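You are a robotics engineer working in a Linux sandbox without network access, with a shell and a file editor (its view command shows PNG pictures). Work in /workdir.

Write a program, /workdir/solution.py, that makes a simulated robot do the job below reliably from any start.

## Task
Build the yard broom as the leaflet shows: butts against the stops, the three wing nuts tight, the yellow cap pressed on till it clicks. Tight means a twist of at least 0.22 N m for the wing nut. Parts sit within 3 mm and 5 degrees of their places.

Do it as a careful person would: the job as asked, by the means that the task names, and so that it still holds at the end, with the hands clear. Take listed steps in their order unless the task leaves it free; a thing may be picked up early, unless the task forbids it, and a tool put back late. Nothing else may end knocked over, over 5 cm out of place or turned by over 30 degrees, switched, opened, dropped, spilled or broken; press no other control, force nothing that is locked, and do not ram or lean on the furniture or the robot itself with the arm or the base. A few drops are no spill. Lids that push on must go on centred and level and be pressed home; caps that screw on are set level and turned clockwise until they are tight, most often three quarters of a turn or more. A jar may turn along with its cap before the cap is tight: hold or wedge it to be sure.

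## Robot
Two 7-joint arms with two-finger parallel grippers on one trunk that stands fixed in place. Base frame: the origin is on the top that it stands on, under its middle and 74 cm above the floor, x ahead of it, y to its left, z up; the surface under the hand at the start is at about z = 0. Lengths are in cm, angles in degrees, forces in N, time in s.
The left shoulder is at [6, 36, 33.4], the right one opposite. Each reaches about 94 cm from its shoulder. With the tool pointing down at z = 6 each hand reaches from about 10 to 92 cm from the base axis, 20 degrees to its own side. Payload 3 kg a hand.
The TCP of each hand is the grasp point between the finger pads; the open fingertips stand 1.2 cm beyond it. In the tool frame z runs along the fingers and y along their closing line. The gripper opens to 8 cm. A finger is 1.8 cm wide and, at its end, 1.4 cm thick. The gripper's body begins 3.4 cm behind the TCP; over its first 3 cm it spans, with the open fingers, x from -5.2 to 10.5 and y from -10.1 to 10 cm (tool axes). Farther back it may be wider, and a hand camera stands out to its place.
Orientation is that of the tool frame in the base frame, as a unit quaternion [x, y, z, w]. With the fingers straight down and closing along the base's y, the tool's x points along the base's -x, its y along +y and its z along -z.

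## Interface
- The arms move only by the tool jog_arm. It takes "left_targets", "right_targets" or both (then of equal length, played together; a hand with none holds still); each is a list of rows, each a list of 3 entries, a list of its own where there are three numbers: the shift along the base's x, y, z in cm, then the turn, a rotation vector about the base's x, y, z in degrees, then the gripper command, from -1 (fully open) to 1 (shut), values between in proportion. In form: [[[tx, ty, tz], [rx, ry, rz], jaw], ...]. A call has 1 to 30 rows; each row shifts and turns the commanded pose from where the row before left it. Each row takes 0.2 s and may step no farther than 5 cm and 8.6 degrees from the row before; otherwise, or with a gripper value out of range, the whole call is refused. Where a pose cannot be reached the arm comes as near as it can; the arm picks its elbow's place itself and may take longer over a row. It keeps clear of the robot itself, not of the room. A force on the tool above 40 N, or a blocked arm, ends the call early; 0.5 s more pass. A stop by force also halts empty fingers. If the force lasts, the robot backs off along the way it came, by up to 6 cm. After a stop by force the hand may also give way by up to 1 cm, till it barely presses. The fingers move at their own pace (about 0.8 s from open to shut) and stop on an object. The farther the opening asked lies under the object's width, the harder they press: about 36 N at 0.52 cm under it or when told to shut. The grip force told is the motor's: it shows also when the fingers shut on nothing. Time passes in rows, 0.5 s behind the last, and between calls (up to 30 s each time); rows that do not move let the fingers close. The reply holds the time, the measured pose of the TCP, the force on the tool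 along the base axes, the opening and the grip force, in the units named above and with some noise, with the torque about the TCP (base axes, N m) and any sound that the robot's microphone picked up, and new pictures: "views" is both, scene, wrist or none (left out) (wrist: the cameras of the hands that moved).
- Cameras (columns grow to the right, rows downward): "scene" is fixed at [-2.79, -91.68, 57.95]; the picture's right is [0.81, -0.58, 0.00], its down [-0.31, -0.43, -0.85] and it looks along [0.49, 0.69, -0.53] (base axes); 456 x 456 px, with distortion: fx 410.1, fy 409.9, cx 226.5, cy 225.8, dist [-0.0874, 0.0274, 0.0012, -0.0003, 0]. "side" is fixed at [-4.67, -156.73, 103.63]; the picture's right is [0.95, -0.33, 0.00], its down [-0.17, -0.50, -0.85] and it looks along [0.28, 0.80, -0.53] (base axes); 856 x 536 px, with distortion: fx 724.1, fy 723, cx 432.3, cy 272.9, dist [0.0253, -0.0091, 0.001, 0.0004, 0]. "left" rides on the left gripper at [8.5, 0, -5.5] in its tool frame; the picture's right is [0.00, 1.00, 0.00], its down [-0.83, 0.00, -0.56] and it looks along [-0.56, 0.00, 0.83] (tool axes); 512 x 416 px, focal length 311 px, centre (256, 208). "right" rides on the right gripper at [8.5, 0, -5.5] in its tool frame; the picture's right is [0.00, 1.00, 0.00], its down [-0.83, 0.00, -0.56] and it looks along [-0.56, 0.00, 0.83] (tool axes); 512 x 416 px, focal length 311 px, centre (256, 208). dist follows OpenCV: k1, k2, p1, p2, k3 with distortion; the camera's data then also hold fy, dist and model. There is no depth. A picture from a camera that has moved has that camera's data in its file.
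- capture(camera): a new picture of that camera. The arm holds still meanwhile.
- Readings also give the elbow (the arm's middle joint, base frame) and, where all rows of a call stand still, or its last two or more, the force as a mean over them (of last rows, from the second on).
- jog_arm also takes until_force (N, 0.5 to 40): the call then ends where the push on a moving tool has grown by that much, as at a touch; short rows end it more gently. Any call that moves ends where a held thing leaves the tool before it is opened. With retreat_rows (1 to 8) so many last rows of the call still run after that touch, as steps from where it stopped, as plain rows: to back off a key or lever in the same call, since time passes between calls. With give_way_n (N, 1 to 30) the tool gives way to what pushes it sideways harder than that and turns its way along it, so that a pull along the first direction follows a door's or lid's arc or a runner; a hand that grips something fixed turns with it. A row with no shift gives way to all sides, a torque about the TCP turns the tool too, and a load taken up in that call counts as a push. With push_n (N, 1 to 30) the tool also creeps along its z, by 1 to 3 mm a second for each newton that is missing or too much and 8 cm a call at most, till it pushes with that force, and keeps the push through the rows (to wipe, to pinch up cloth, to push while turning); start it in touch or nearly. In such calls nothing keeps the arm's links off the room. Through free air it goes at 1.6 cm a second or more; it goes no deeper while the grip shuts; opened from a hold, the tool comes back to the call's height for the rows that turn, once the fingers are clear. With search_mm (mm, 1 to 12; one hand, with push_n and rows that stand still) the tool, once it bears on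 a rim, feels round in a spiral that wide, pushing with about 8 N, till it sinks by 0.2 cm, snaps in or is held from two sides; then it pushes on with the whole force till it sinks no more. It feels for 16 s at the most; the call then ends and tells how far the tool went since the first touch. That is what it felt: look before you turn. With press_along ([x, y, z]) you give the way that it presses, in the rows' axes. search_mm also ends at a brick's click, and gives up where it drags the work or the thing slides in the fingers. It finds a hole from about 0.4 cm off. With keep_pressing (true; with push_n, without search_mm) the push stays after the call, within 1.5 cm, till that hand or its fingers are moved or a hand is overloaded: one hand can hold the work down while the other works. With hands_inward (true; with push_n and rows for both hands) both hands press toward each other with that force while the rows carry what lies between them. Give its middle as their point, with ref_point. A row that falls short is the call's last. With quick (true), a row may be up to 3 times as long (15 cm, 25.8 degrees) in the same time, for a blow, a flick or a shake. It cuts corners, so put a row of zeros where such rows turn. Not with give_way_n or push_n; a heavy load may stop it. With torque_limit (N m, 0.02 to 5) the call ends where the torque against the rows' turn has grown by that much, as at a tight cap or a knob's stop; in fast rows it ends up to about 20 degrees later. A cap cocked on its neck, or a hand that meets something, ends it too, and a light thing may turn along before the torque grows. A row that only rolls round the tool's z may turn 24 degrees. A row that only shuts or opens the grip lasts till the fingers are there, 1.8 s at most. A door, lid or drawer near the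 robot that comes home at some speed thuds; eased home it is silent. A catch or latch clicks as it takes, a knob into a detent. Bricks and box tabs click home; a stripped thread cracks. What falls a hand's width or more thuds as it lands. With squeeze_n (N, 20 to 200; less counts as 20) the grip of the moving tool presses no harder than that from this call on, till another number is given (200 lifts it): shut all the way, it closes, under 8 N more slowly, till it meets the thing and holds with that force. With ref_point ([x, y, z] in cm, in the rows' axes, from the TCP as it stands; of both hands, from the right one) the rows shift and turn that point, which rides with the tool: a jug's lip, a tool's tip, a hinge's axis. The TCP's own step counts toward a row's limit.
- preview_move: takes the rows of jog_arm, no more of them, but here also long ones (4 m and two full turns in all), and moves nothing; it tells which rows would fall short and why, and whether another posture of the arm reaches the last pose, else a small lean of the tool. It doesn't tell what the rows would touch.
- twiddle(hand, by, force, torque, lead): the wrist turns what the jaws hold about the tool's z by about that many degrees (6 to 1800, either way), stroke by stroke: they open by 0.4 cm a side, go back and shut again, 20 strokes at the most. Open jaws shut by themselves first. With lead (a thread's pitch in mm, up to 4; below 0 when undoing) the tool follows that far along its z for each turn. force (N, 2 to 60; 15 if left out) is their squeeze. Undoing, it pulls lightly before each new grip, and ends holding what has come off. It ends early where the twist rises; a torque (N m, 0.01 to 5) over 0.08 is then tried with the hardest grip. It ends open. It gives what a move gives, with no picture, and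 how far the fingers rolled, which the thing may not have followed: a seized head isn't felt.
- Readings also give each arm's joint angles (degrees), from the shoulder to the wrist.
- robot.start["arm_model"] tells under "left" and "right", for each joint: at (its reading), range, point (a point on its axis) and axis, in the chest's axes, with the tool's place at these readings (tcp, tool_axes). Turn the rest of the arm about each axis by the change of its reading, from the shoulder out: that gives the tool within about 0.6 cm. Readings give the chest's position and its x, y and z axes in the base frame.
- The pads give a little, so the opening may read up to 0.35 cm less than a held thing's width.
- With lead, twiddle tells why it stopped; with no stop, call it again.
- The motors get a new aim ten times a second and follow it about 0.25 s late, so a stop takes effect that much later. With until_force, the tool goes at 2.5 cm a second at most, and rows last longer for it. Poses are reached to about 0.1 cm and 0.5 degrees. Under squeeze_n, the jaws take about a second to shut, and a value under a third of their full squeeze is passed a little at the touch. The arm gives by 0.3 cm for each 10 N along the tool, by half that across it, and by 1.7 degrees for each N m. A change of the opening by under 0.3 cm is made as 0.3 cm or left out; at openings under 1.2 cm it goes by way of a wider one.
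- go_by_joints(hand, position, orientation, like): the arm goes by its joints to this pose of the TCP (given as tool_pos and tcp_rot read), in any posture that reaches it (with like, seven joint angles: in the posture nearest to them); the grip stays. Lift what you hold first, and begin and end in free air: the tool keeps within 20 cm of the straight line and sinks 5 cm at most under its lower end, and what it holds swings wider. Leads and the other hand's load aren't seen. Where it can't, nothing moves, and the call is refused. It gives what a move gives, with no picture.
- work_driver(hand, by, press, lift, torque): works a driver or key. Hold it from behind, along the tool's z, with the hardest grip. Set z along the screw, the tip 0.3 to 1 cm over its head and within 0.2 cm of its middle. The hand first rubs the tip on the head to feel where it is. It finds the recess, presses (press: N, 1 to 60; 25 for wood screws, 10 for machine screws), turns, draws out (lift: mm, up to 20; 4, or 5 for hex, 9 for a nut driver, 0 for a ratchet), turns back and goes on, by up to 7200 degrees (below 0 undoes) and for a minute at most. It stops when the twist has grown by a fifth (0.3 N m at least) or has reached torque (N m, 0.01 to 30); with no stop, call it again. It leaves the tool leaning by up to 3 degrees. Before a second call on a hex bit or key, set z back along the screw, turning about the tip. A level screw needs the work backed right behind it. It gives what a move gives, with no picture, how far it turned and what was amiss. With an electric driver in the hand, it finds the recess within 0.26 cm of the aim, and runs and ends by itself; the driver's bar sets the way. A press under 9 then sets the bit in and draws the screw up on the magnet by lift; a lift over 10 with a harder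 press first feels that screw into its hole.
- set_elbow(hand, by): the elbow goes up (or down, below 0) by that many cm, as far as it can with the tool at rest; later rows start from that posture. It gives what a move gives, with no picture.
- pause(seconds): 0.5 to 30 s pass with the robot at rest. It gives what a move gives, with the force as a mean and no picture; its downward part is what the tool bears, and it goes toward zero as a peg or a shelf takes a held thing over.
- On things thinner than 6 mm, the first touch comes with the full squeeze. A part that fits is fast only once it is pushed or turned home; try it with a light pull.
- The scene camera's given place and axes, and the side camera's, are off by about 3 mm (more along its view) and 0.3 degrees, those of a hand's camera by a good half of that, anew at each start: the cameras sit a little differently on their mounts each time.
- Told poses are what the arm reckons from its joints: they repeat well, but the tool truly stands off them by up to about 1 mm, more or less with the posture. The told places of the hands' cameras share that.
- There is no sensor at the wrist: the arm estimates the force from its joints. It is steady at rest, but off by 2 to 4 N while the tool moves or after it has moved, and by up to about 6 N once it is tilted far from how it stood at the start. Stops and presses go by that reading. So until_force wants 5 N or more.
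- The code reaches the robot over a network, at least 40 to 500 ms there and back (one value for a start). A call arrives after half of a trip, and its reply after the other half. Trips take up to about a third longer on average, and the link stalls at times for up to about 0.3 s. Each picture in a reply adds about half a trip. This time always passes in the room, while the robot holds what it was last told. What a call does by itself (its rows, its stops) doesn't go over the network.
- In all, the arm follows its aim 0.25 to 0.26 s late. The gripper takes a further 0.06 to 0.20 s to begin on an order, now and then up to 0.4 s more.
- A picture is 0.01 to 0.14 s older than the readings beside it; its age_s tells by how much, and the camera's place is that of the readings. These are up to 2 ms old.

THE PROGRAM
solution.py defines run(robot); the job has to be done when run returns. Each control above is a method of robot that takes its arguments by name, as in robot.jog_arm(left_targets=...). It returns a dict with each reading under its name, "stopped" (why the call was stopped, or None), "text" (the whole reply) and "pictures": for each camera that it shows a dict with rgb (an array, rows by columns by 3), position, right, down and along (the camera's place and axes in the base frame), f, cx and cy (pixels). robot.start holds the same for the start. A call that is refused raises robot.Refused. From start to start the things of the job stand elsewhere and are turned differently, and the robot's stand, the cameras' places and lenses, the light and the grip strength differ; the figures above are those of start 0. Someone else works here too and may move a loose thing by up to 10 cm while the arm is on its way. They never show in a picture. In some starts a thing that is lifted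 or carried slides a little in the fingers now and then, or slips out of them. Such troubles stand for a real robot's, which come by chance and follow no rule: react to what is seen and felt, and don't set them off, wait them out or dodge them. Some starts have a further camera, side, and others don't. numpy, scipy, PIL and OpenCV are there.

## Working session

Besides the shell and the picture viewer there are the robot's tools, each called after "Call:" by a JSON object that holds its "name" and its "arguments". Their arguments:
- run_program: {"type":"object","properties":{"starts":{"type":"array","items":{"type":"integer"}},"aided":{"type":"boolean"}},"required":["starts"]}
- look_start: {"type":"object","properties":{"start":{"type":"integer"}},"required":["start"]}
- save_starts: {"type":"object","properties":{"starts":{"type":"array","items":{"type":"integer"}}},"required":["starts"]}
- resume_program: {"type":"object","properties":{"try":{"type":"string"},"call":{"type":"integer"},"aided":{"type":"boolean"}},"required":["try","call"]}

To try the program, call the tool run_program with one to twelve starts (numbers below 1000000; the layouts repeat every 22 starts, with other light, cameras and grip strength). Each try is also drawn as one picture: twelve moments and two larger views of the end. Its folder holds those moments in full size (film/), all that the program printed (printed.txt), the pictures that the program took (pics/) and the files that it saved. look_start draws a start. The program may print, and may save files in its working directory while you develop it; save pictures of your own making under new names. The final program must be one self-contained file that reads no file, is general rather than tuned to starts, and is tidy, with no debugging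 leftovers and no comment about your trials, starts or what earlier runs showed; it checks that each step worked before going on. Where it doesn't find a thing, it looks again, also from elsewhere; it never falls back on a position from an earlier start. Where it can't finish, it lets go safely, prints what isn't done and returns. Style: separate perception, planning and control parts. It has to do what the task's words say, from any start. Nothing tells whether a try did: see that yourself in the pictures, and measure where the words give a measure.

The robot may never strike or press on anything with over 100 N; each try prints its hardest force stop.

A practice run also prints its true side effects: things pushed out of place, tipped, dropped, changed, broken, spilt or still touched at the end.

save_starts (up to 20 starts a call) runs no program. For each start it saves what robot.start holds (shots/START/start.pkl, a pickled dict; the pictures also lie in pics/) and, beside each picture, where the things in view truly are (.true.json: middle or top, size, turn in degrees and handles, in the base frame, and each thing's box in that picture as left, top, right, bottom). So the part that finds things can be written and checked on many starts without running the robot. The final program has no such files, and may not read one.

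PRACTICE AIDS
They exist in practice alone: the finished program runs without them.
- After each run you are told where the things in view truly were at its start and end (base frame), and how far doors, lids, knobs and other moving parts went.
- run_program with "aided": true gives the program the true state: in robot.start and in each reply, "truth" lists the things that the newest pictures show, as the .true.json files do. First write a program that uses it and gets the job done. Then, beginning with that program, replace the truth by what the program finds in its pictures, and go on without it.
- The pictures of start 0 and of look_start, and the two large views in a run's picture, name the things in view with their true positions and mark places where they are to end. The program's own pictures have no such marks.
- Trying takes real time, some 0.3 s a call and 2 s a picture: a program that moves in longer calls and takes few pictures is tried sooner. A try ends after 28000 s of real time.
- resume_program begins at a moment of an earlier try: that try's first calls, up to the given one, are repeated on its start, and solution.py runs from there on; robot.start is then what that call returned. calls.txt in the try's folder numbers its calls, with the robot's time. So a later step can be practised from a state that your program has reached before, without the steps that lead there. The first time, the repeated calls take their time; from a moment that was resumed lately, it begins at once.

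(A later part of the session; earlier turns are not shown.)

```bash
cd /workdir; sed -n 1,520p src/p40*.py
```

```text
# ======================================================================================
# Planning. A stance is a tool pose as six numbers: x, y, z, yaw, pitch and roll.
# ======================================================================================

Solid = namedtuple("Solid", "low high pad", defaults=[0.0])
Kind = namedtuple("Kind", "name solids shape find grasps rest seats", defaults=[None] * 5)
# A grasp: the tool's pose in the thing's axes, the width between the fingers and their opening
# before. An exact one is fit for assembly. The hand first looks from peek farther on the camera's
# side, and it sets the thing down with the pitch put, which may tip the thing over. With touch,
# the fingertips go on down till they meet what the thing lies on. Shut fingers drag a thing.
Grasp = namedtuple("Grasp", "tool width opening cost exact peek put touch", defaults=[0.0, False, 0.0, 0.0, False])
# A transfer takes a thing to a target on the table or, with a seat, into the broom.
Transfer = namedtuple("Transfer", "thing arm grasp target seat", defaults=[None])

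GRID = np.array(list(itertools.product(*map(np.arange, *TABLE))))
FINGERTIP = 1.2
LIFT, HOVER = 3.0, 7.0
NUT_GRIP, WING_CLEARANCE = FINGERTIP + 0.35, 4.6
# How far the plans keep an arm from the rest of the robot: as a rule, and where nothing else will do.
CAUTION, DARING = 1.5, -1.5
LAST_RESORT = 30
MOST_MOVES, MOST_TROUBLES, MOST_ROLL = 60, 10, 13.0


class Thing:
    """Something on the table. Once it is in the broom it has a seat: its pose in the shell's axes.

    Some parts have yet to be brought home after that. The pose of the handle leaves out how far it lies rolled.
    """

    def __init__(self, kind, pose):
        self.kind, self.pose, self.seat, self.lost = kind, pose, None, False
        self.home, self.half_turns, self.roll = False, 0, 0.0

    @property
    def middle(self):
        return self.pose(middle_of(self.kind))

    @property
    def body(self):
        return moved(self.pose, balls(self.kind.solids))


def grid_cells(spots):
    """The numbers of the points of GRID that lie nearest to these spots."""
    size = np.int32(TABLE[1] - TABLE[0])
    return np.clip(np.int32(np.round(spots - TABLE[0])), 0, size - 1) @ (size[1], 1)


def corners(solid):
    return np.array(list(itertools.product(*zip(np.subtract(solid.low, solid.pad), np.add(solid.high, solid.pad)))))


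def balls(solids, spacing=1.5):
    """Rows of x, y, z and radius that fill these solids."""
    return np.array([(*point, solid.pad) for solid in solids for point in itertools.product(
        *(np.linspace(a, b, int(np.ceil((b - a) / spacing)) + 1) for a, b in zip(solid.low, solid.high)))])


def middle_of(kind):
    return np.mean([np.add(solid.low, solid.high) / 2 for solid in kind.solids], axis=0)


def lowest(body):
    return np.min(body[:, 2] - body[:, 3])


def moved(pose, body):
    return np.column_stack([pose(body[:, :3]), body[:, 3]])


@functools.lru_cache(maxsize=None)
def gripper_balls(opening):
    inner = opening / 2
    fingers = [Solid((-0.9, min(side * a, side * b), z0), (0.9, max(side * a, side * b), z1)) for side in (1, -1)
               for a, b, z0, z1 in ((inner, inner + 1.4, -0.6, FINGERTIP), (inner + 0.3, inner + 2.3, -3.4, -1.8))]
    housing = [Solid((-1.6, -8.6, -8.9), (1.6, 8.6, -4.9), 1.5), Solid((-5.2, -1.8, -8.5), (-5.2, 1.8, -4.5)),
               Solid((9.23, 0, -6.58), (9.23, 0, -6.58), 1.85), Solid((4, 0, -9), (8, 0, -9), 1.2),
               Solid((0, 0, -22), (0, 0, -14), 6.0)]
    return np.vstack([balls(fingers, 1.0), balls(housing, 2.0)])


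def gap_between(body, other):
    """The least distance between two sets of balls."""
    a, b = body.reshape(-1, 1, 4), other.reshape(1, -1, 4)
    return np.min(np.linalg.norm(a[..., :3] - b[..., :3], axis=-1) - a[..., 3] - b[..., 3])


class Obstacles:
    """The solids of some things."""

    def __init__(self, things):
        pairs = [(thing, solid) for thing in things for solid in thing.kind.solids]
        self.things = [thing for thing, _ in pairs]
        self.axes = np.array([thing.pose.R for thing in self.things]).reshape(-1, 3, 3)
        self.centres = np.array([t.pose(np.add(s.low, s.high) / 2) for t, s in pairs]).reshape(-1, 3)
        self.halves = np.array([np.subtract(s.high, s.low) / 2 for _, s in pairs]).reshape(-1, 3)
        self.pads = np.array([solid.pad for _, solid in pairs])
        self.spans = np.einsum("nij,nj->ni", np.abs(self.axes), self.halves) + self.pads[:, None]

    def clearances(self, spots, z=1.5):
        """How far each of these spots, at this height over the table, is from the nearest solid."""
        points = np.column_stack([spots[:, :2], np.full(len(spots), z)])
        local = np.einsum("pnj,njk->pnk", points[:, None] - self.centres, self.axes)
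        return np.min(np.linalg.norm(np.maximum(np.abs(local) - self.halves, 0), axis=-1) - self.pads, axis=1)

    def gaps(self, body, reach):
        """How near these balls come to each solid, counted up to reach; below zero they are in it."""
        span = body[:, 3].max() + reach
        low, high = body[:, :3].min(0) - span, body[:, :3].max(0) + span
        gaps = np.full(len(self.things), float(reach))
        for n in np.flatnonzero(np.all((self.centres + self.spans > low) & (self.centres - self.spans < high), 1)):
            beyond = np.abs((body[:, :3] - self.centres[n]) @ self.axes[n]) - self.halves[n]
            outside = np.maximum(beyond, 0)
            distances = np.sqrt(np.einsum("ij,ij->i", outside, outside))
            if not distances.all():
                distances += np.minimum(beyond.max(1), 0)
            gaps[n] = min(np.min(distances - body[:, 3]) - self.pads[n], reach)
        return gaps

    def near(self, body, margin):
        """The things that come nearer to these balls than the margin."""
        return list(dict.fromkeys(self.things[n] for n in np.flatnonzero(self.gaps(body, margin) < margin)))

    def arm_gaps(self, arm, stances):
        """How deep an arm's links go into each solid. The robot keeps clear of itself."""
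        return self.gaps(arm.links(stances), 0.0) * [thing.kind not in (ARM_BASE, POLE) for thing in self.things]

    def pin(self, body):
        """Whether anything lies on top of these balls."""
        return np.any(self.gaps(body + (0, 0, 1.2, 0), 0.0) < self.gaps(body, 0.0) - 0.5)


def stance_axes(stances):
    return Rotation.from_euler("ZYX", stances[..., 3:] * (1, -1, 1), degrees=True).as_matrix() * (-1, 1, -1)


def stance_pose(stance):
    return Pose(stance[:3], stance_axes(stance))


def raised(stance, by):
    return stance + (0, 0, by, 0, 0, 0)


def backed(stance, by, aside=0.0):
    """The stance drawn back along the tool, and shifted toward the camera's side."""
    return stance + np.r_[stance_axes(stance) @ (aside, 0, -by), 0, 0, 0]


def between(a, b, step, angle):
    """The stances that lead evenly from a to b in steps no longer than these, b among them."""
    change = b - a
    count = max(np.linalg.norm(change[:3]) / step, (np.hypot(*change[3:5]) + abs(change[5])) / angle, 1)
    return np.linspace(a, b, int(np.ceil(count - 1e-9)) + 1)[1:]


class Arm:
    """What one arm can reach with its elbow up."""
    UPPER, FORE, WRIST, HAND, LEAST_STRETCH = 32.66, 39.28, 8.8, 20.7, 20.8
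    HAND_BULK = np.array([(0, 0, -1, 2.6), (9.2, 0, -6.6, 1.0), (0, -7, -6.9, 2.3), (0, 7, -6.9, 2.3), (0, 0, -6.9, 2.3),
                          (0, 0, -14, 5.5), (0, 0, -20.7, 4.9)])

    def __init__(self, side, model, chest):
        self.side = side
        self.shoulder = np.add(chest, model["point"][0])
        self.sense = -np.sign(model["axis"][0][2])
        self.mid_roll = np.mean(model["range"][6]) * self.sense
        self.half_roll = np.ptp(model["range"][6]) / 2
        self.parking, self.wall = None, abs(self.shoulder[1]) + 15.0

    @property
    def cramped(self):
        """Whether the elbow can get to the wall on the left. Till that has been seen, it counts as near."""
        return self.wall - self.shoulder[1] < 42

    def stance(self, pose):
        """The stance of a tool pose, with the yaw that lies in the range of the last joint."""
        yaw, pitch, roll = Rotation.from_matrix(pose.R * (-1, 1, -1)).as_euler("ZYX", degrees=True)
        middle = self.mid_yaw(pose.p)
        return np.array([*pose.p, middle + wrap(yaw - middle), -pitch, roll])

    def posture(self, stances):
        """Per stance: the tool's axes, the level way outward, the way from wrist to hand, the wrist, the forearm's slope."""
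        stances = np.atleast_2d(stances)
        axes = stance_axes(stances)
        along = axes[:, :, 2]
        hub = stances[:, :3] - self.HAND * along - self.shoulder
        outward = unit(hub * (1, 1, 0))
        offset = unit(outward - np.sum(outward * along, 1, keepdims=True) * along)
        wrist = hub - self.WRIST * offset
        stretch = np.linalg.norm(wrist, axis=1)
        bend = np.arccos(np.clip((self.FORE ** 2 + stretch ** 2 - self.UPPER ** 2) / (2 * self.FORE * stretch), -1, 1))
        return axes, outward, offset, wrist, np.arcsin(wrist[:, 2] / stretch) - bend

    def mid_yaw(self, point):
        """The tool's yaw at this point with the last joint in the middle of its range."""
        return heading(point - self.shoulder) + self.mid_roll

    def ease(self, stances):
        return self.eases(stances).min()

    def eases(self, stances):
        """How far each of these stances is from the arm's limits; below zero it is out of reach.

        A tool that leans sideways counts as a limit, for it makes the elbow swing out.
        """
        axes, outward, offset, wrist, slope = self.posture(stances)
        along, stretch = axes[:, :, 2], np.linalg.norm(wrist, axis=1)
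        flex = np.degrees(slope - np.arctan2(np.sum(outward * along, 1), -along[:, 2])) + 77.9
        aside = np.degrees(np.arcsin(np.abs(np.sum(np.cross(outward, EZ) * along, 1))))
        roll = np.degrees(np.arctan2(np.sum(offset * axes[:, :, 1], 1), -np.sum(offset * axes[:, :, 0], 1)))
        return np.min([stretch - self.LEAST_STRETCH, 69.5 - stretch, np.sum(wrist * outward, 1) - 11.0,
                       (flex + 22.0 - 1.5 * aside) / 2, (21.5 - aside) / 3,
                       (self.half_roll - 6.0 - 0.6 * aside - np.abs(wrap(-roll - self.mid_roll))) / 4], axis=0)

    def comfort(self, points):
        """How far within its reach each of these points on the table lies, for a tool that points down."""
        own, other = (np.linalg.norm((points - self.shoulder * (1, side, 1))[..., :2], axis=-1) for side in (1, -1))
        return np.min([own - self.LEAST_STRETCH - 9.5, 75.0 - own, other - 24.0], axis=0)

    def forearm(self, stances):
        """Per stance: the tool's axes, the level way outward, and five points from the wrist to the elbow."""
        axes, outward, _, wrist, slope = self.posture(stances)
        along = np.cos(slope)[:, None] * outward + np.sin(slope)[:, None] * EZ
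        return axes, outward, (self.shoulder + wrist)[:, None] - np.linspace(0, self.FORE, 5)[:, None] * along[:, None]

    def links(self, stances):
        """Balls that fill the wrist and the forearm at these stances, with room for the elbow to drift."""
        _, outward, points = self.forearm(stances)
        centres = np.vstack([points + aside * np.cross(outward, EZ)[:, None] for aside in (-5.5, 5.5)]).reshape(-1, 3)
        return np.column_stack([centres, np.tile(np.linspace(7.0, 10.0, 5), len(centres) // 5)])

    def bulk(self, stances):
        """Per stance, balls from the fingers to the elbow, as wide as the robot keeps its other parts from them."""
        axes, _, points = self.forearm(stances)
        hand = self.HAND_BULK[:, :3] @ axes.transpose(0, 2, 1) + np.atleast_2d(stances)[:, None, :3]
        radii = np.tile(np.r_[self.HAND_BULK[:, 3], 8.5, 8, 8, 8, 8.8], (len(hand), 1))
        return np.dstack([np.hstack([hand, points]), radii])

    def barrier(self, stance):
        """Balls round all that the other arm must keep from while this one is at a stance."""
        bulk, = self.bulk(stance)
        return np.vstack([bulk, [(*self.shoulder + share * (bulk[-1, :3] - self.shoulder), 11.3) for share in (0.33, 0.66)],
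                          [(*self.shoulder[:2], z, radius) for z, radius in ((3, 12), (11, 12), (self.shoulder[2], 14.3))],
                          [(-0.6, 0, z, 6.0) for z in (2, 10)]])

    def passes(self, stances, barrier, margin):
        return gap_between(self.bulk(stances), barrier) > margin

    def squared(self, stance, joints):
        """Joint angles near these that put the elbow in the upright plane through shoulder and hand."""
        outward = heading(self.posture(stance)[1][0])
        return [-self.sense * outward, joints[1], 0.0, joints[3], 0.0, joints[5], self.sense * (stance[3] - outward)]


def lowest_corner(pitch):
    """How far the lower corner of a fingertip lies under the TCP."""
    return FINGERTIP * np.cos(np.radians(pitch)) + 0.9 * abs(np.sin(np.radians(pitch)))


def leaning(x, tips, pitches, width, opening, cost, exact=False, peek=0.0):
    """Grasps across a thing's x axis, the fingertips at the height tips; they lean where an upright hand has no room."""
    return [Grasp(tool_pose((x, 0, tips + lowest_corner(pitch)), yaw, pitch), width, opening, cost + abs(pitch) / 10,
                  exact, peek, pitch) for pitch in pitches for yaw in (0, 180)]


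def shell_grasps(pose):
    """By the walls of the handle's channel or, where those are out of reach, by a stud."""
    return (leaning(2.3, SHELL_FLOOR + 0.12, [0], 3.34, 5.0, 0, True)
            + [grasp for x in (2.5, 5.9) for grasp in leaning(x, SHELL_FLOOR + 0.08, (-18, -10, 10, 18), 3.34, 5.0, 2 * x, True)]
            + [Grasp(tool_pose(stud + (STOP_TOP + 0.2 + FINGERTIP) * EZ, yaw), 2 * STUD_RADIUS, 2.4, LAST_RESORT)
               for stud in STUDS[:2] for yaw in (0, 180)])


def cover_grasps(pose):
    """By the knob; the exact ones bring a hole into the camera's view."""
    return [Grasp(tool_pose((KNOB_X, y, COVER_THICK + 0.15 + FINGERTIP), yaw), KNOB_WIDTH, 3.8, 0, y * yaw < 0, 2.0)
            for y in (0, 2.9, -2.9) for yaw in (90, -90)]


def bar_grasps(pose):
    """The exact ones bring a hole into the camera's view. On top of other things, the fingers go as deep as they can."""
    depth = min(BAR_THICK + 0.4, pose.p[2] - 0.03)
    return [Grasp(tool_pose((0, y, FINGERTIP - deep), yaw), 2 * BAR_HALF[0], 4.2, cost + max(abs(y) - 3.5, 0),
                  y * yaw < 0 and abs(y) < 4, 2.0, touch=deep < BAR_THICK + 0.2)
            for y in (0, 3.5, -3.5, 5.5, -5.5) for yaw in (90, -90) for deep, cost in ((depth, 0), (0.0, LAST_RESORT))]


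def bundle_grasps(pose):
    """The exact ones have the tie in the camera's view."""
    upright = [Grasp(tool_pose((x, 0, FINGERTIP - 0.6), yaw), width, width + 1.3, abs(x - 17) / 2,
                     yaw == 0 and 12 < x < 17, max(x - 5, 0) * (yaw == 0 and x < 17))
               for x, width in ((16, 2.1), (13.5, 2.0), (22, 2.3), (28, 2.6), (7.5, 1.8), (3, 1.8)) for yaw in (0, 180)]
    return upright + [grasp for x, radius in ((1.2, 0.9), (4, 0.9), (25, 1.23), (29, 1.33))
                      for grasp in leaning(x, 0.1 - radius, (-32, -18, 18, 32), 2 * radius, 2 * radius + 1.3, abs(x - 17) / 2)]


def handle_grasps(pose):
    return [Grasp(tool_pose((x, 0, FINGERTIP - 0.9), yaw), 2 * radius, 4.0, abs(x - 15) / 4, yaw == 0 and x < 12, 3.0)
            for x, radius in ((10.8, HANDLE_RADIUS), (16, HANDLE_RADIUS), (23, SPIGOT_RADIUS)) for yaw in (0, 180)]


def washer_grasps(pose):
    """Across any diameter of a washer that lies level, across the level one of a washer that leans."""
    if is_level(pose):
        on_rest = abs(pose.p[2] - WASHERS_ON_TRAY[0][2]) < 0.15
        tips = -WASHER_THICK - 0.1 if on_rest else 0.12 - WASHER_THICK
        return [Grasp(tool_pose((0, 0, tips + FINGERTIP), yaw, pitch), 2 * WASHER_RADIUS, 3.4,
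                      abs(pitch) / 2 + (yaw % 180 > 0), True, -6.0, pitch, not on_rest)
                for yaw in range(0, 360, 180 if on_rest else 30) for pitch in (0, -14)]
    downhill = heading(pose.R[:, 2])
    return [Grasp(pose.inv() @ tool_pose(pose.p + aside * level(downhill) + (FINGERTIP - 0.35) * EZ, downhill + yaw),
                  2 * WASHER_RADIUS, 3.4, 4 * aside) for aside in (0.0, 0.35, 0.65) for yaw in (0, 180)]


def grip_grasps(pose):
    """A standing grip is laid on its side where that can be done."""
    width = 2 * GRIP_RADIUS
    if not is_upright(pose, 0):
        return [Grasp(tool_pose((x, 0, FINGERTIP - 1.1), yaw), width, 4.6, abs(x - 6) / 2, yaw == 0 and x == 6)
                for x in (6.0, 2.5, 9.5) for yaw in (0, 180)]
    return [Grasp(pose.inv() @ tool_pose(pose(x * EX), yaw, pitch), width, 5.0, cost, put=put)
            for x, pitch, put, cost in ((9.0, 40, -48, 0), (9.0, -55, 28, 1), (9.0, 26, -48, 2), (9.6, 0, 0, LAST_RESORT))
            for yaw in range(0, 360, 15)]


def cap_grasps(pose):
    width = 2 * CAP_RADIUS
    if not is_upright(pose, 0):
        return [Grasp(tool_pose((1.3, 0, FINGERTIP - 1.05), yaw), width, 4.2, 0, yaw == 0) for yaw in (0, 180)]
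    return [Grasp(pose.inv() @ tool_pose(pose.p + (lowest_corner(pitch) + 0.2) * EZ, yaw, pitch), width, 4.2, cost, put=put)
            for pitch, put, cost in ((-45, 28, 0), (28, -45, 0), (0, 0, LAST_RESORT)) for yaw in range(0, 360, 15)]


def nut_grasps(pose):
    """An upright nut is taken by its boss; a lying one by its wing tips, so as to be stood up or, if it dips, laid flat.

    One that is hemmed in is taken askew, or higher up. Taken end to end, it would stay wedged on the finger between its wings.
    """
    if is_upright(pose, 2):
        return (leaning(0, 0.15, [0], 2 * BOSS_RADIUS, 2.8, 0, True, -6.0)
                + leaning(0, BOSS_HEIGHT + 0.1, (0, -15, 15), 2 * WING_HALF, 1.6, LAST_RESORT))
    thread, dips = heading(pose.R[:, 2]), pose.R[2, 2] < -0.25
    floor, span = pose(BOSS_HEIGHT * EZ)[2] - BOSS_RADIUS * np.hypot(*pose.R[:2, 2]), 2 * WING[:, 0].max()
    outline = pose([(side * x, 0, z) for x, z in [(BOSS_RADIUS, 0), *WING] for side in (1, -1)])

    def grasp(point, tips, yaw, pitch, *more, put):
        spot = point * (1, 1, 0) + (floor + tips + lowest_corner(pitch)) * EZ
        return Grasp(pose.inv() @ tool_pose(spot, thread + yaw, pitch), *more, put=put, touch=dips and tips < 0.2)

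    def pinch(askew, yaw, pitch):
        across = outline @ level(thread + askew + 90)
        middle = outline[[across.argmin(), across.argmax()]].mean(0) - 0.012 * pitch * level(thread + askew + yaw)
        cost = LAST_RESORT + 3 * dips + abs(askew) / 6 + abs(pitch) / 6
        return grasp(middle, 0.08, askew + yaw, pitch, np.ptp(across), np.ptp(across) + 1.2, cost, put=pitch)

    tippings = (((180, 0, -NUT_DIP), (0, 0, NUT_DIP), (180, 15, 15 - NUT_DIP), (0, -15, NUT_DIP - 15)) if dips
                else ((180, 20, -48), (0, -40, 28)))
    return ([grasp(pose((1.45 + 0.012 * abs(pitch)) * EZ), 0.08, yaw, pitch, span, 4.6, LAST_RESORT * dips, put=put)
             for yaw, pitch, put in tippings]
            + [pinch(askew, yaw, 0) for askew in (0, -18, 18, -38, 38) for yaw in (0, 180)]
            + [pinch(askew, yaw, pitch) for askew in (-56, 56) for yaw in (0, 180) for pitch in (0, -15, 15)]
            + [grasp(pose(BOSS_HEIGHT / 2 * EZ), 1.0, yaw, pitch, BOSS_HEIGHT, 2.2, LAST_RESORT + 20 + abs(pitch) / 6, put=pitch)
               for yaw in (90, -90) for pitch in (0, -12, 12)])


def is_level(pose):
    return pose.R[2, 2] > np.cos(np.radians(5.0))


def rests_level(height):
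    """A function that tells how a thing comes to rest on the table when let go at a pose."""
    return lambda pose: Pose.flat(*pose.p[:2], height, pose.yaw)


def bundle_rest(pose):
    return rests_level(0.0)(pose) @ BUNDLE_REST


def tube_rest(radius):
    return lambda pose: standing(pose.p * (1, 1, 0)) if is_upright(pose, 0) else rests_level(radius)(pose)


def rod(start, end, radius):
    return Solid((start + 0.6 * radius, 0, 0), (end - 0.6 * radius, 0, 0), radius)


def plate(top):
    return [Solid((-7.4, -12, 0), (1.5, 12, top)), Solid((1.5, -8.5, 0), (4.5, 8.5, top)),
            Solid((4.5, -4.5, 0), (7.4, 4.5, top))]


def slot(number):
    """Where a bundle lies in the shell: the grooves fan out from a point on the handle's side."""
    return (Pose.flat(FAN_CENTRE, 0, SHELL_FLOOR + BUTT_RADIUS, 180 + (number - 3.5) * FAN_STEP)
            @ Pose(STOP_RADIUS * EX))


def on_studs():
    """Where washer and nut meet on each stud."""
    return [Pose.flat(*stud[:2], 3.5, yaw) for stud in STUDS for yaw in range(0, 180, 30)]


def along_handle(kind):
    """How far from the handle's thick end the mouth of the grip or the cap sits when it is home."""
    return kind.seats[0].p[0] - HANDLE.seats[0].p[0]


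def on_handle(x):
    return [Pose((STUDS[2][0] - HANDLE_HOLE + x, 0, SHELL_FLOOR + HANDLE_FLAT))]


SHELL = Kind("shell", plate(SHELL_FLOOR)
             + [Solid((-7.4, -10, 0), (0.8, 10, STOP_TOP)), Solid((1.2, -1.7, 0), (7.2, 1.7, 1.9))]
             + [Solid(stud + STUD_RADIUS * EZ, stud + (STUD_TOP - STUD_RADIUS) * EZ, STUD_RADIUS) for stud in STUDS],
             shell_shape, find_shells, shell_grasps, rests_level(0), [Pose()])
BUNDLE = Kind("bundle", [rod(0, 9.5, BUTT_RADIUS), rod(9, 21, 1.12), rod(20, BUNDLE_LENGTH, 1.4)],
              bundle_shape, find_bundles, bundle_grasps, bundle_rest, [slot(number) for number in range(8)])
BAR = Kind("clamp bar", [Solid((-1.3, -11.8, -BAR_THICK), (1.3, 11.8, 0))], bar_shape, find_bars, bar_grasps,
           rests_level(BAR_THICK), [Pose.flat(KNOB_X, 0, 2.7, yaw) for yaw in (0, 180)])
HANDLE = Kind("handle", [rod(0, HANDLE_STEP, HANDLE_RADIUS), rod(HANDLE_STEP - 1, HANDLE_LENGTH, SPIGOT_RADIUS)],
              handle_shape, find_handles, handle_grasps, rests_level(HANDLE_RADIUS), on_handle(0))
COVER = Kind("cover", plate(COVER_THICK) + [Solid((KNOB_X - 1, -5.9, 0), (KNOB_X + 1, 5.9, KNOB_TOP))],
             cover_shape, find_covers, cover_grasps, rests_level(0), [Pose(2.8 * EZ)])
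WASHER = Kind("washer", [Solid((-0.9, -0.9, -WASHER_THICK), (0.9, 0.9, 0))],
              washer_shape, fit_washer, washer_grasps, rests_level(WASHER_THICK), on_studs())
NUT = Kind("wing nut", [Solid((-0.6, -0.6, 0), (0.6, 0.6, BOSS_HEIGHT)), Solid((-1.5, 0, 1.0), (1.5, 0, 1.7), 0.2)],
           nut_shape, fit_nut, nut_grasps, nut_rest, on_studs())
GRIP = Kind("grip", [rod(0, GRIP_LENGTH, GRIP_RADIUS)], grip_shape, find_grips, grip_grasps,
            tube_rest(GRIP_RADIUS), on_handle(HANDLE_STEP))
CAP = Kind("cap", [Solid((0.7, -0.7, -0.7), (1.6, 0.7, 0.7), 0.7), rod(2.3, CAP_LENGTH, 0.9)],
           cap_shape, find_caps, cap_grasps, tube_rest(CAP_RADIUS), on_handle(HANDLE_LENGTH - CAP_DEPTH))
TRAY = Kind("tray", [Solid((-4.8, -13.5, 0), (4.8, 13.5, TRAY_TOP - 0.1))]
            + [Solid((0.9, y - 0.5, 0), (5.0, y + 0.5, 2.0)) for y in (-7, 7)]
            + [Solid((x - 1.5, y - 0.35, 0), (x + 1.5, y + 0.35, 1.7)) for x, y, _ in WASHERS_ON_TRAY],
            tray_shape, find_trays)
LEAFLET = Kind("leaflet", [Solid((0, -LEAFLET_HALF, -16), (32, LEAFLET_HALF, 0), 0.3),
                           Solid((10, -LEAFLET_HALF, -16), (32, LEAFLET_HALF, 0), 0.9)])
OTHER_WORK = Kind("other work", [Solid((12, -100, 0), (100, -2, 5)), Solid((31, -100, 0), (100, 0, 30))])
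WALL = Kind("wall", [Solid((0, -200, 0), (20, 200, 150))])
ARM_BASE = Kind("robot", [Solid((0, 0, 0), (0, 0, 45), 9.0), Solid((-16, -6.5, 0), (-3, 6.5, 1), 3.0)])
POLE = Kind("pole", [Solid((-4, 0, 0), (0, 0, 60), 5.5)])
# The room that the broom takes, and that which the hands need round and over it.
HEAD_ROOM = Kind("head", plate(3.5) + [Solid(stud + (-1.4, -1.4, 0), stud + (1.4, 1.4, 5.6)) for stud in STUDS])
FAN_ROOM = Kind("fan", [Solid((x - 7, -half, 0), (x, half, 3)) for x, half in zip(range(-7, -35, -7), (11, 12, 13, 14.3))])
LANE_ROOM = Kind("lane", [Solid((7, -2.7, 0), (15, 2.7, 3)), Solid((15, -1.3, 0), (35, 1.3, 3))])
TAIL_ROOM = Kind("tail", [Solid((21, -3.0, 0), (47, 3.0, 3))])
HAND_ROOM = Kind("hands", [Solid((-19, -20, 6), (6, 20, 25)), Solid((6, -10, 6), (48, 10, 25))])
SMALL_PARTS = (WASHER, NUT)
# The leaflet's steps: what is fitted, how many of it, and the room that must be free for it.
STEPS = [(SHELL, 1, HEAD_ROOM), (BUNDLE, 8, FAN_ROOM), (BAR, 1, HEAD_ROOM), (HANDLE, 1, LANE_ROOM), (COVER, 1, HEAD_ROOM),
         (WASHER, 3, HEAD_ROOM), (NUT, 3, TAIL_ROOM), (GRIP, 1, TAIL_ROOM), (CAP, 1, TAIL_ROOM)]


def fit_again(kind, pose, floors, view):
    """The fit of a thing that was last known to be at this pose. A thing that looks the same when turned keeps its axes."""
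    middle = pose(middle_of(kind))
    if kind in SMALL_PARTS:
        fit = max((kind.find(middle, floor, [view]) for floor in floors), key=lambda fit: fit.share)
        if kind is WASHER:
            return fit._replace(pose=Pose(fit.pose.p, swing(pose.R[:, 2], fit.pose.R[:, 2]) @ pose.R))
        return fit if fit.pose.R[:, 0] @ pose.R[:, 0] > 0 else fit._replace(pose=half_turned(fit.pose))
    slack = RAISED if lowest(moved(pose, balls(kind.solids))) > 0.3 else ON_TABLE
    shifts = np.outer(np.arange(-1.2, 1.21, 0.1), pose.R[:, 1]) if kind in (BUNDLE, HANDLE) else level_shifts(1.2, 0.1)
    shifted, = search_pose(kind.shape, [pose], [view], shifts, 2.0)
    fits = [fit_pose(kind.shape, guess, [view], slack, reaches, Pose.flat(*guess(middle_of(kind)), guess.yaw))
            for guess, reaches in ((pose, (14, 9, 6, 4, 3, 2, 1.5)), (shifted, (6, 4, 3, 2, 1.5)))]
    fit = fits[fits[1].share > fits[0].share + 0.03]
    return on_its_tie(fit, [view]) if kind is BUNDLE else fit


def lies_at(kind, pose, place):
    """Whether a thing at this pose has gone into a place in the broom. A bundle may yet be short of its stop."""
    points = np.zeros(3) if kind in SMALL_PARTS else corners(kind.solids[0]._replace(pad=0.0))
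    off = np.abs(place.inv()(pose(points)) - points - (kind is BUNDLE) * 1.8 * EX)
    return is_level(pose) and np.all(off < {BUNDLE.name: (2.2, 0.6, 0.6), HANDLE.name: (2.0, 1.0, 0.9)}.get(kind.name, (0.6, 0.6, 0.9)))


def survey_tour(left, right, shift):
    """Rows of hand, x, y, pitch and roll that lead from the hands' first y over the whole table."""
    return [(0, 50, max(left, 25), 0, 0),
            (1, 58 + shift, right - 6, -25, 0), (1, 30 + abs(shift), right - 6, -30, 0),
            (0, 46, max(left + 10, 27), -10, 0),
            (1, 30 + abs(shift), right + 16, -30, 0), (1, 58 + shift, right + 16, -25, 0),
            (1, 45, min(right, -25), -10, 0),
            (0, 60 + shift, left - 6, -25, 0), (0, 32 + abs(shift), left - 6, -30, 0),
            (0, 36 + abs(shift), left + 10, -30, 12), (0, 62 + shift, left + 10, -25, 12)]


class Workshop:
    """What is known of the table, and the plans that follow from it."""

    def __init__(self, arms):
        self.arms = arms
        self.parts = []
        self.fixtures = [Thing(ARM_BASE, Pose(arm.shoulder * (1, 1, 0))) for arm in arms]
        self.fixtures += [Thing(POLE, Pose()), Thing(WALL, Pose((87.5, 0, 0)))]
        self.site = self.planned = None
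        self.barriers, self.refused, self.caution, self.dragging = {}, [], CAUTION, False

    def furnish(self, tray, leaflet, wall, tips):
        """Note the fixtures. The table beyond the bundles' tips is left to the other work."""
        self.parts = []
        self.fixtures[4:] = [Thing(TRAY, tray), Thing(LEAFLET, leaflet @ Pose(R=turn(-LEAFLET_LEAN * EY))),
                             Thing(WALL, Pose.flat(0, wall, 0, 90)), Thing(OTHER_WORK, Pose((tips - 3.5) * EY))]
        for arm, other in zip(self.arms, self.arms[::-1]):
            arm.wall = wall
            arm.parking = self.parking_stance(arm)
            self.barriers[other] = arm.barrier(arm.parking)

    def all(self, kind):
        return [thing for thing in self.parts + self.fixtures if thing.kind is kind]

    def loose(self, kind):
        return [thing for thing in self.all(kind) if not thing.seat]

    def fitted(self, kind):
```

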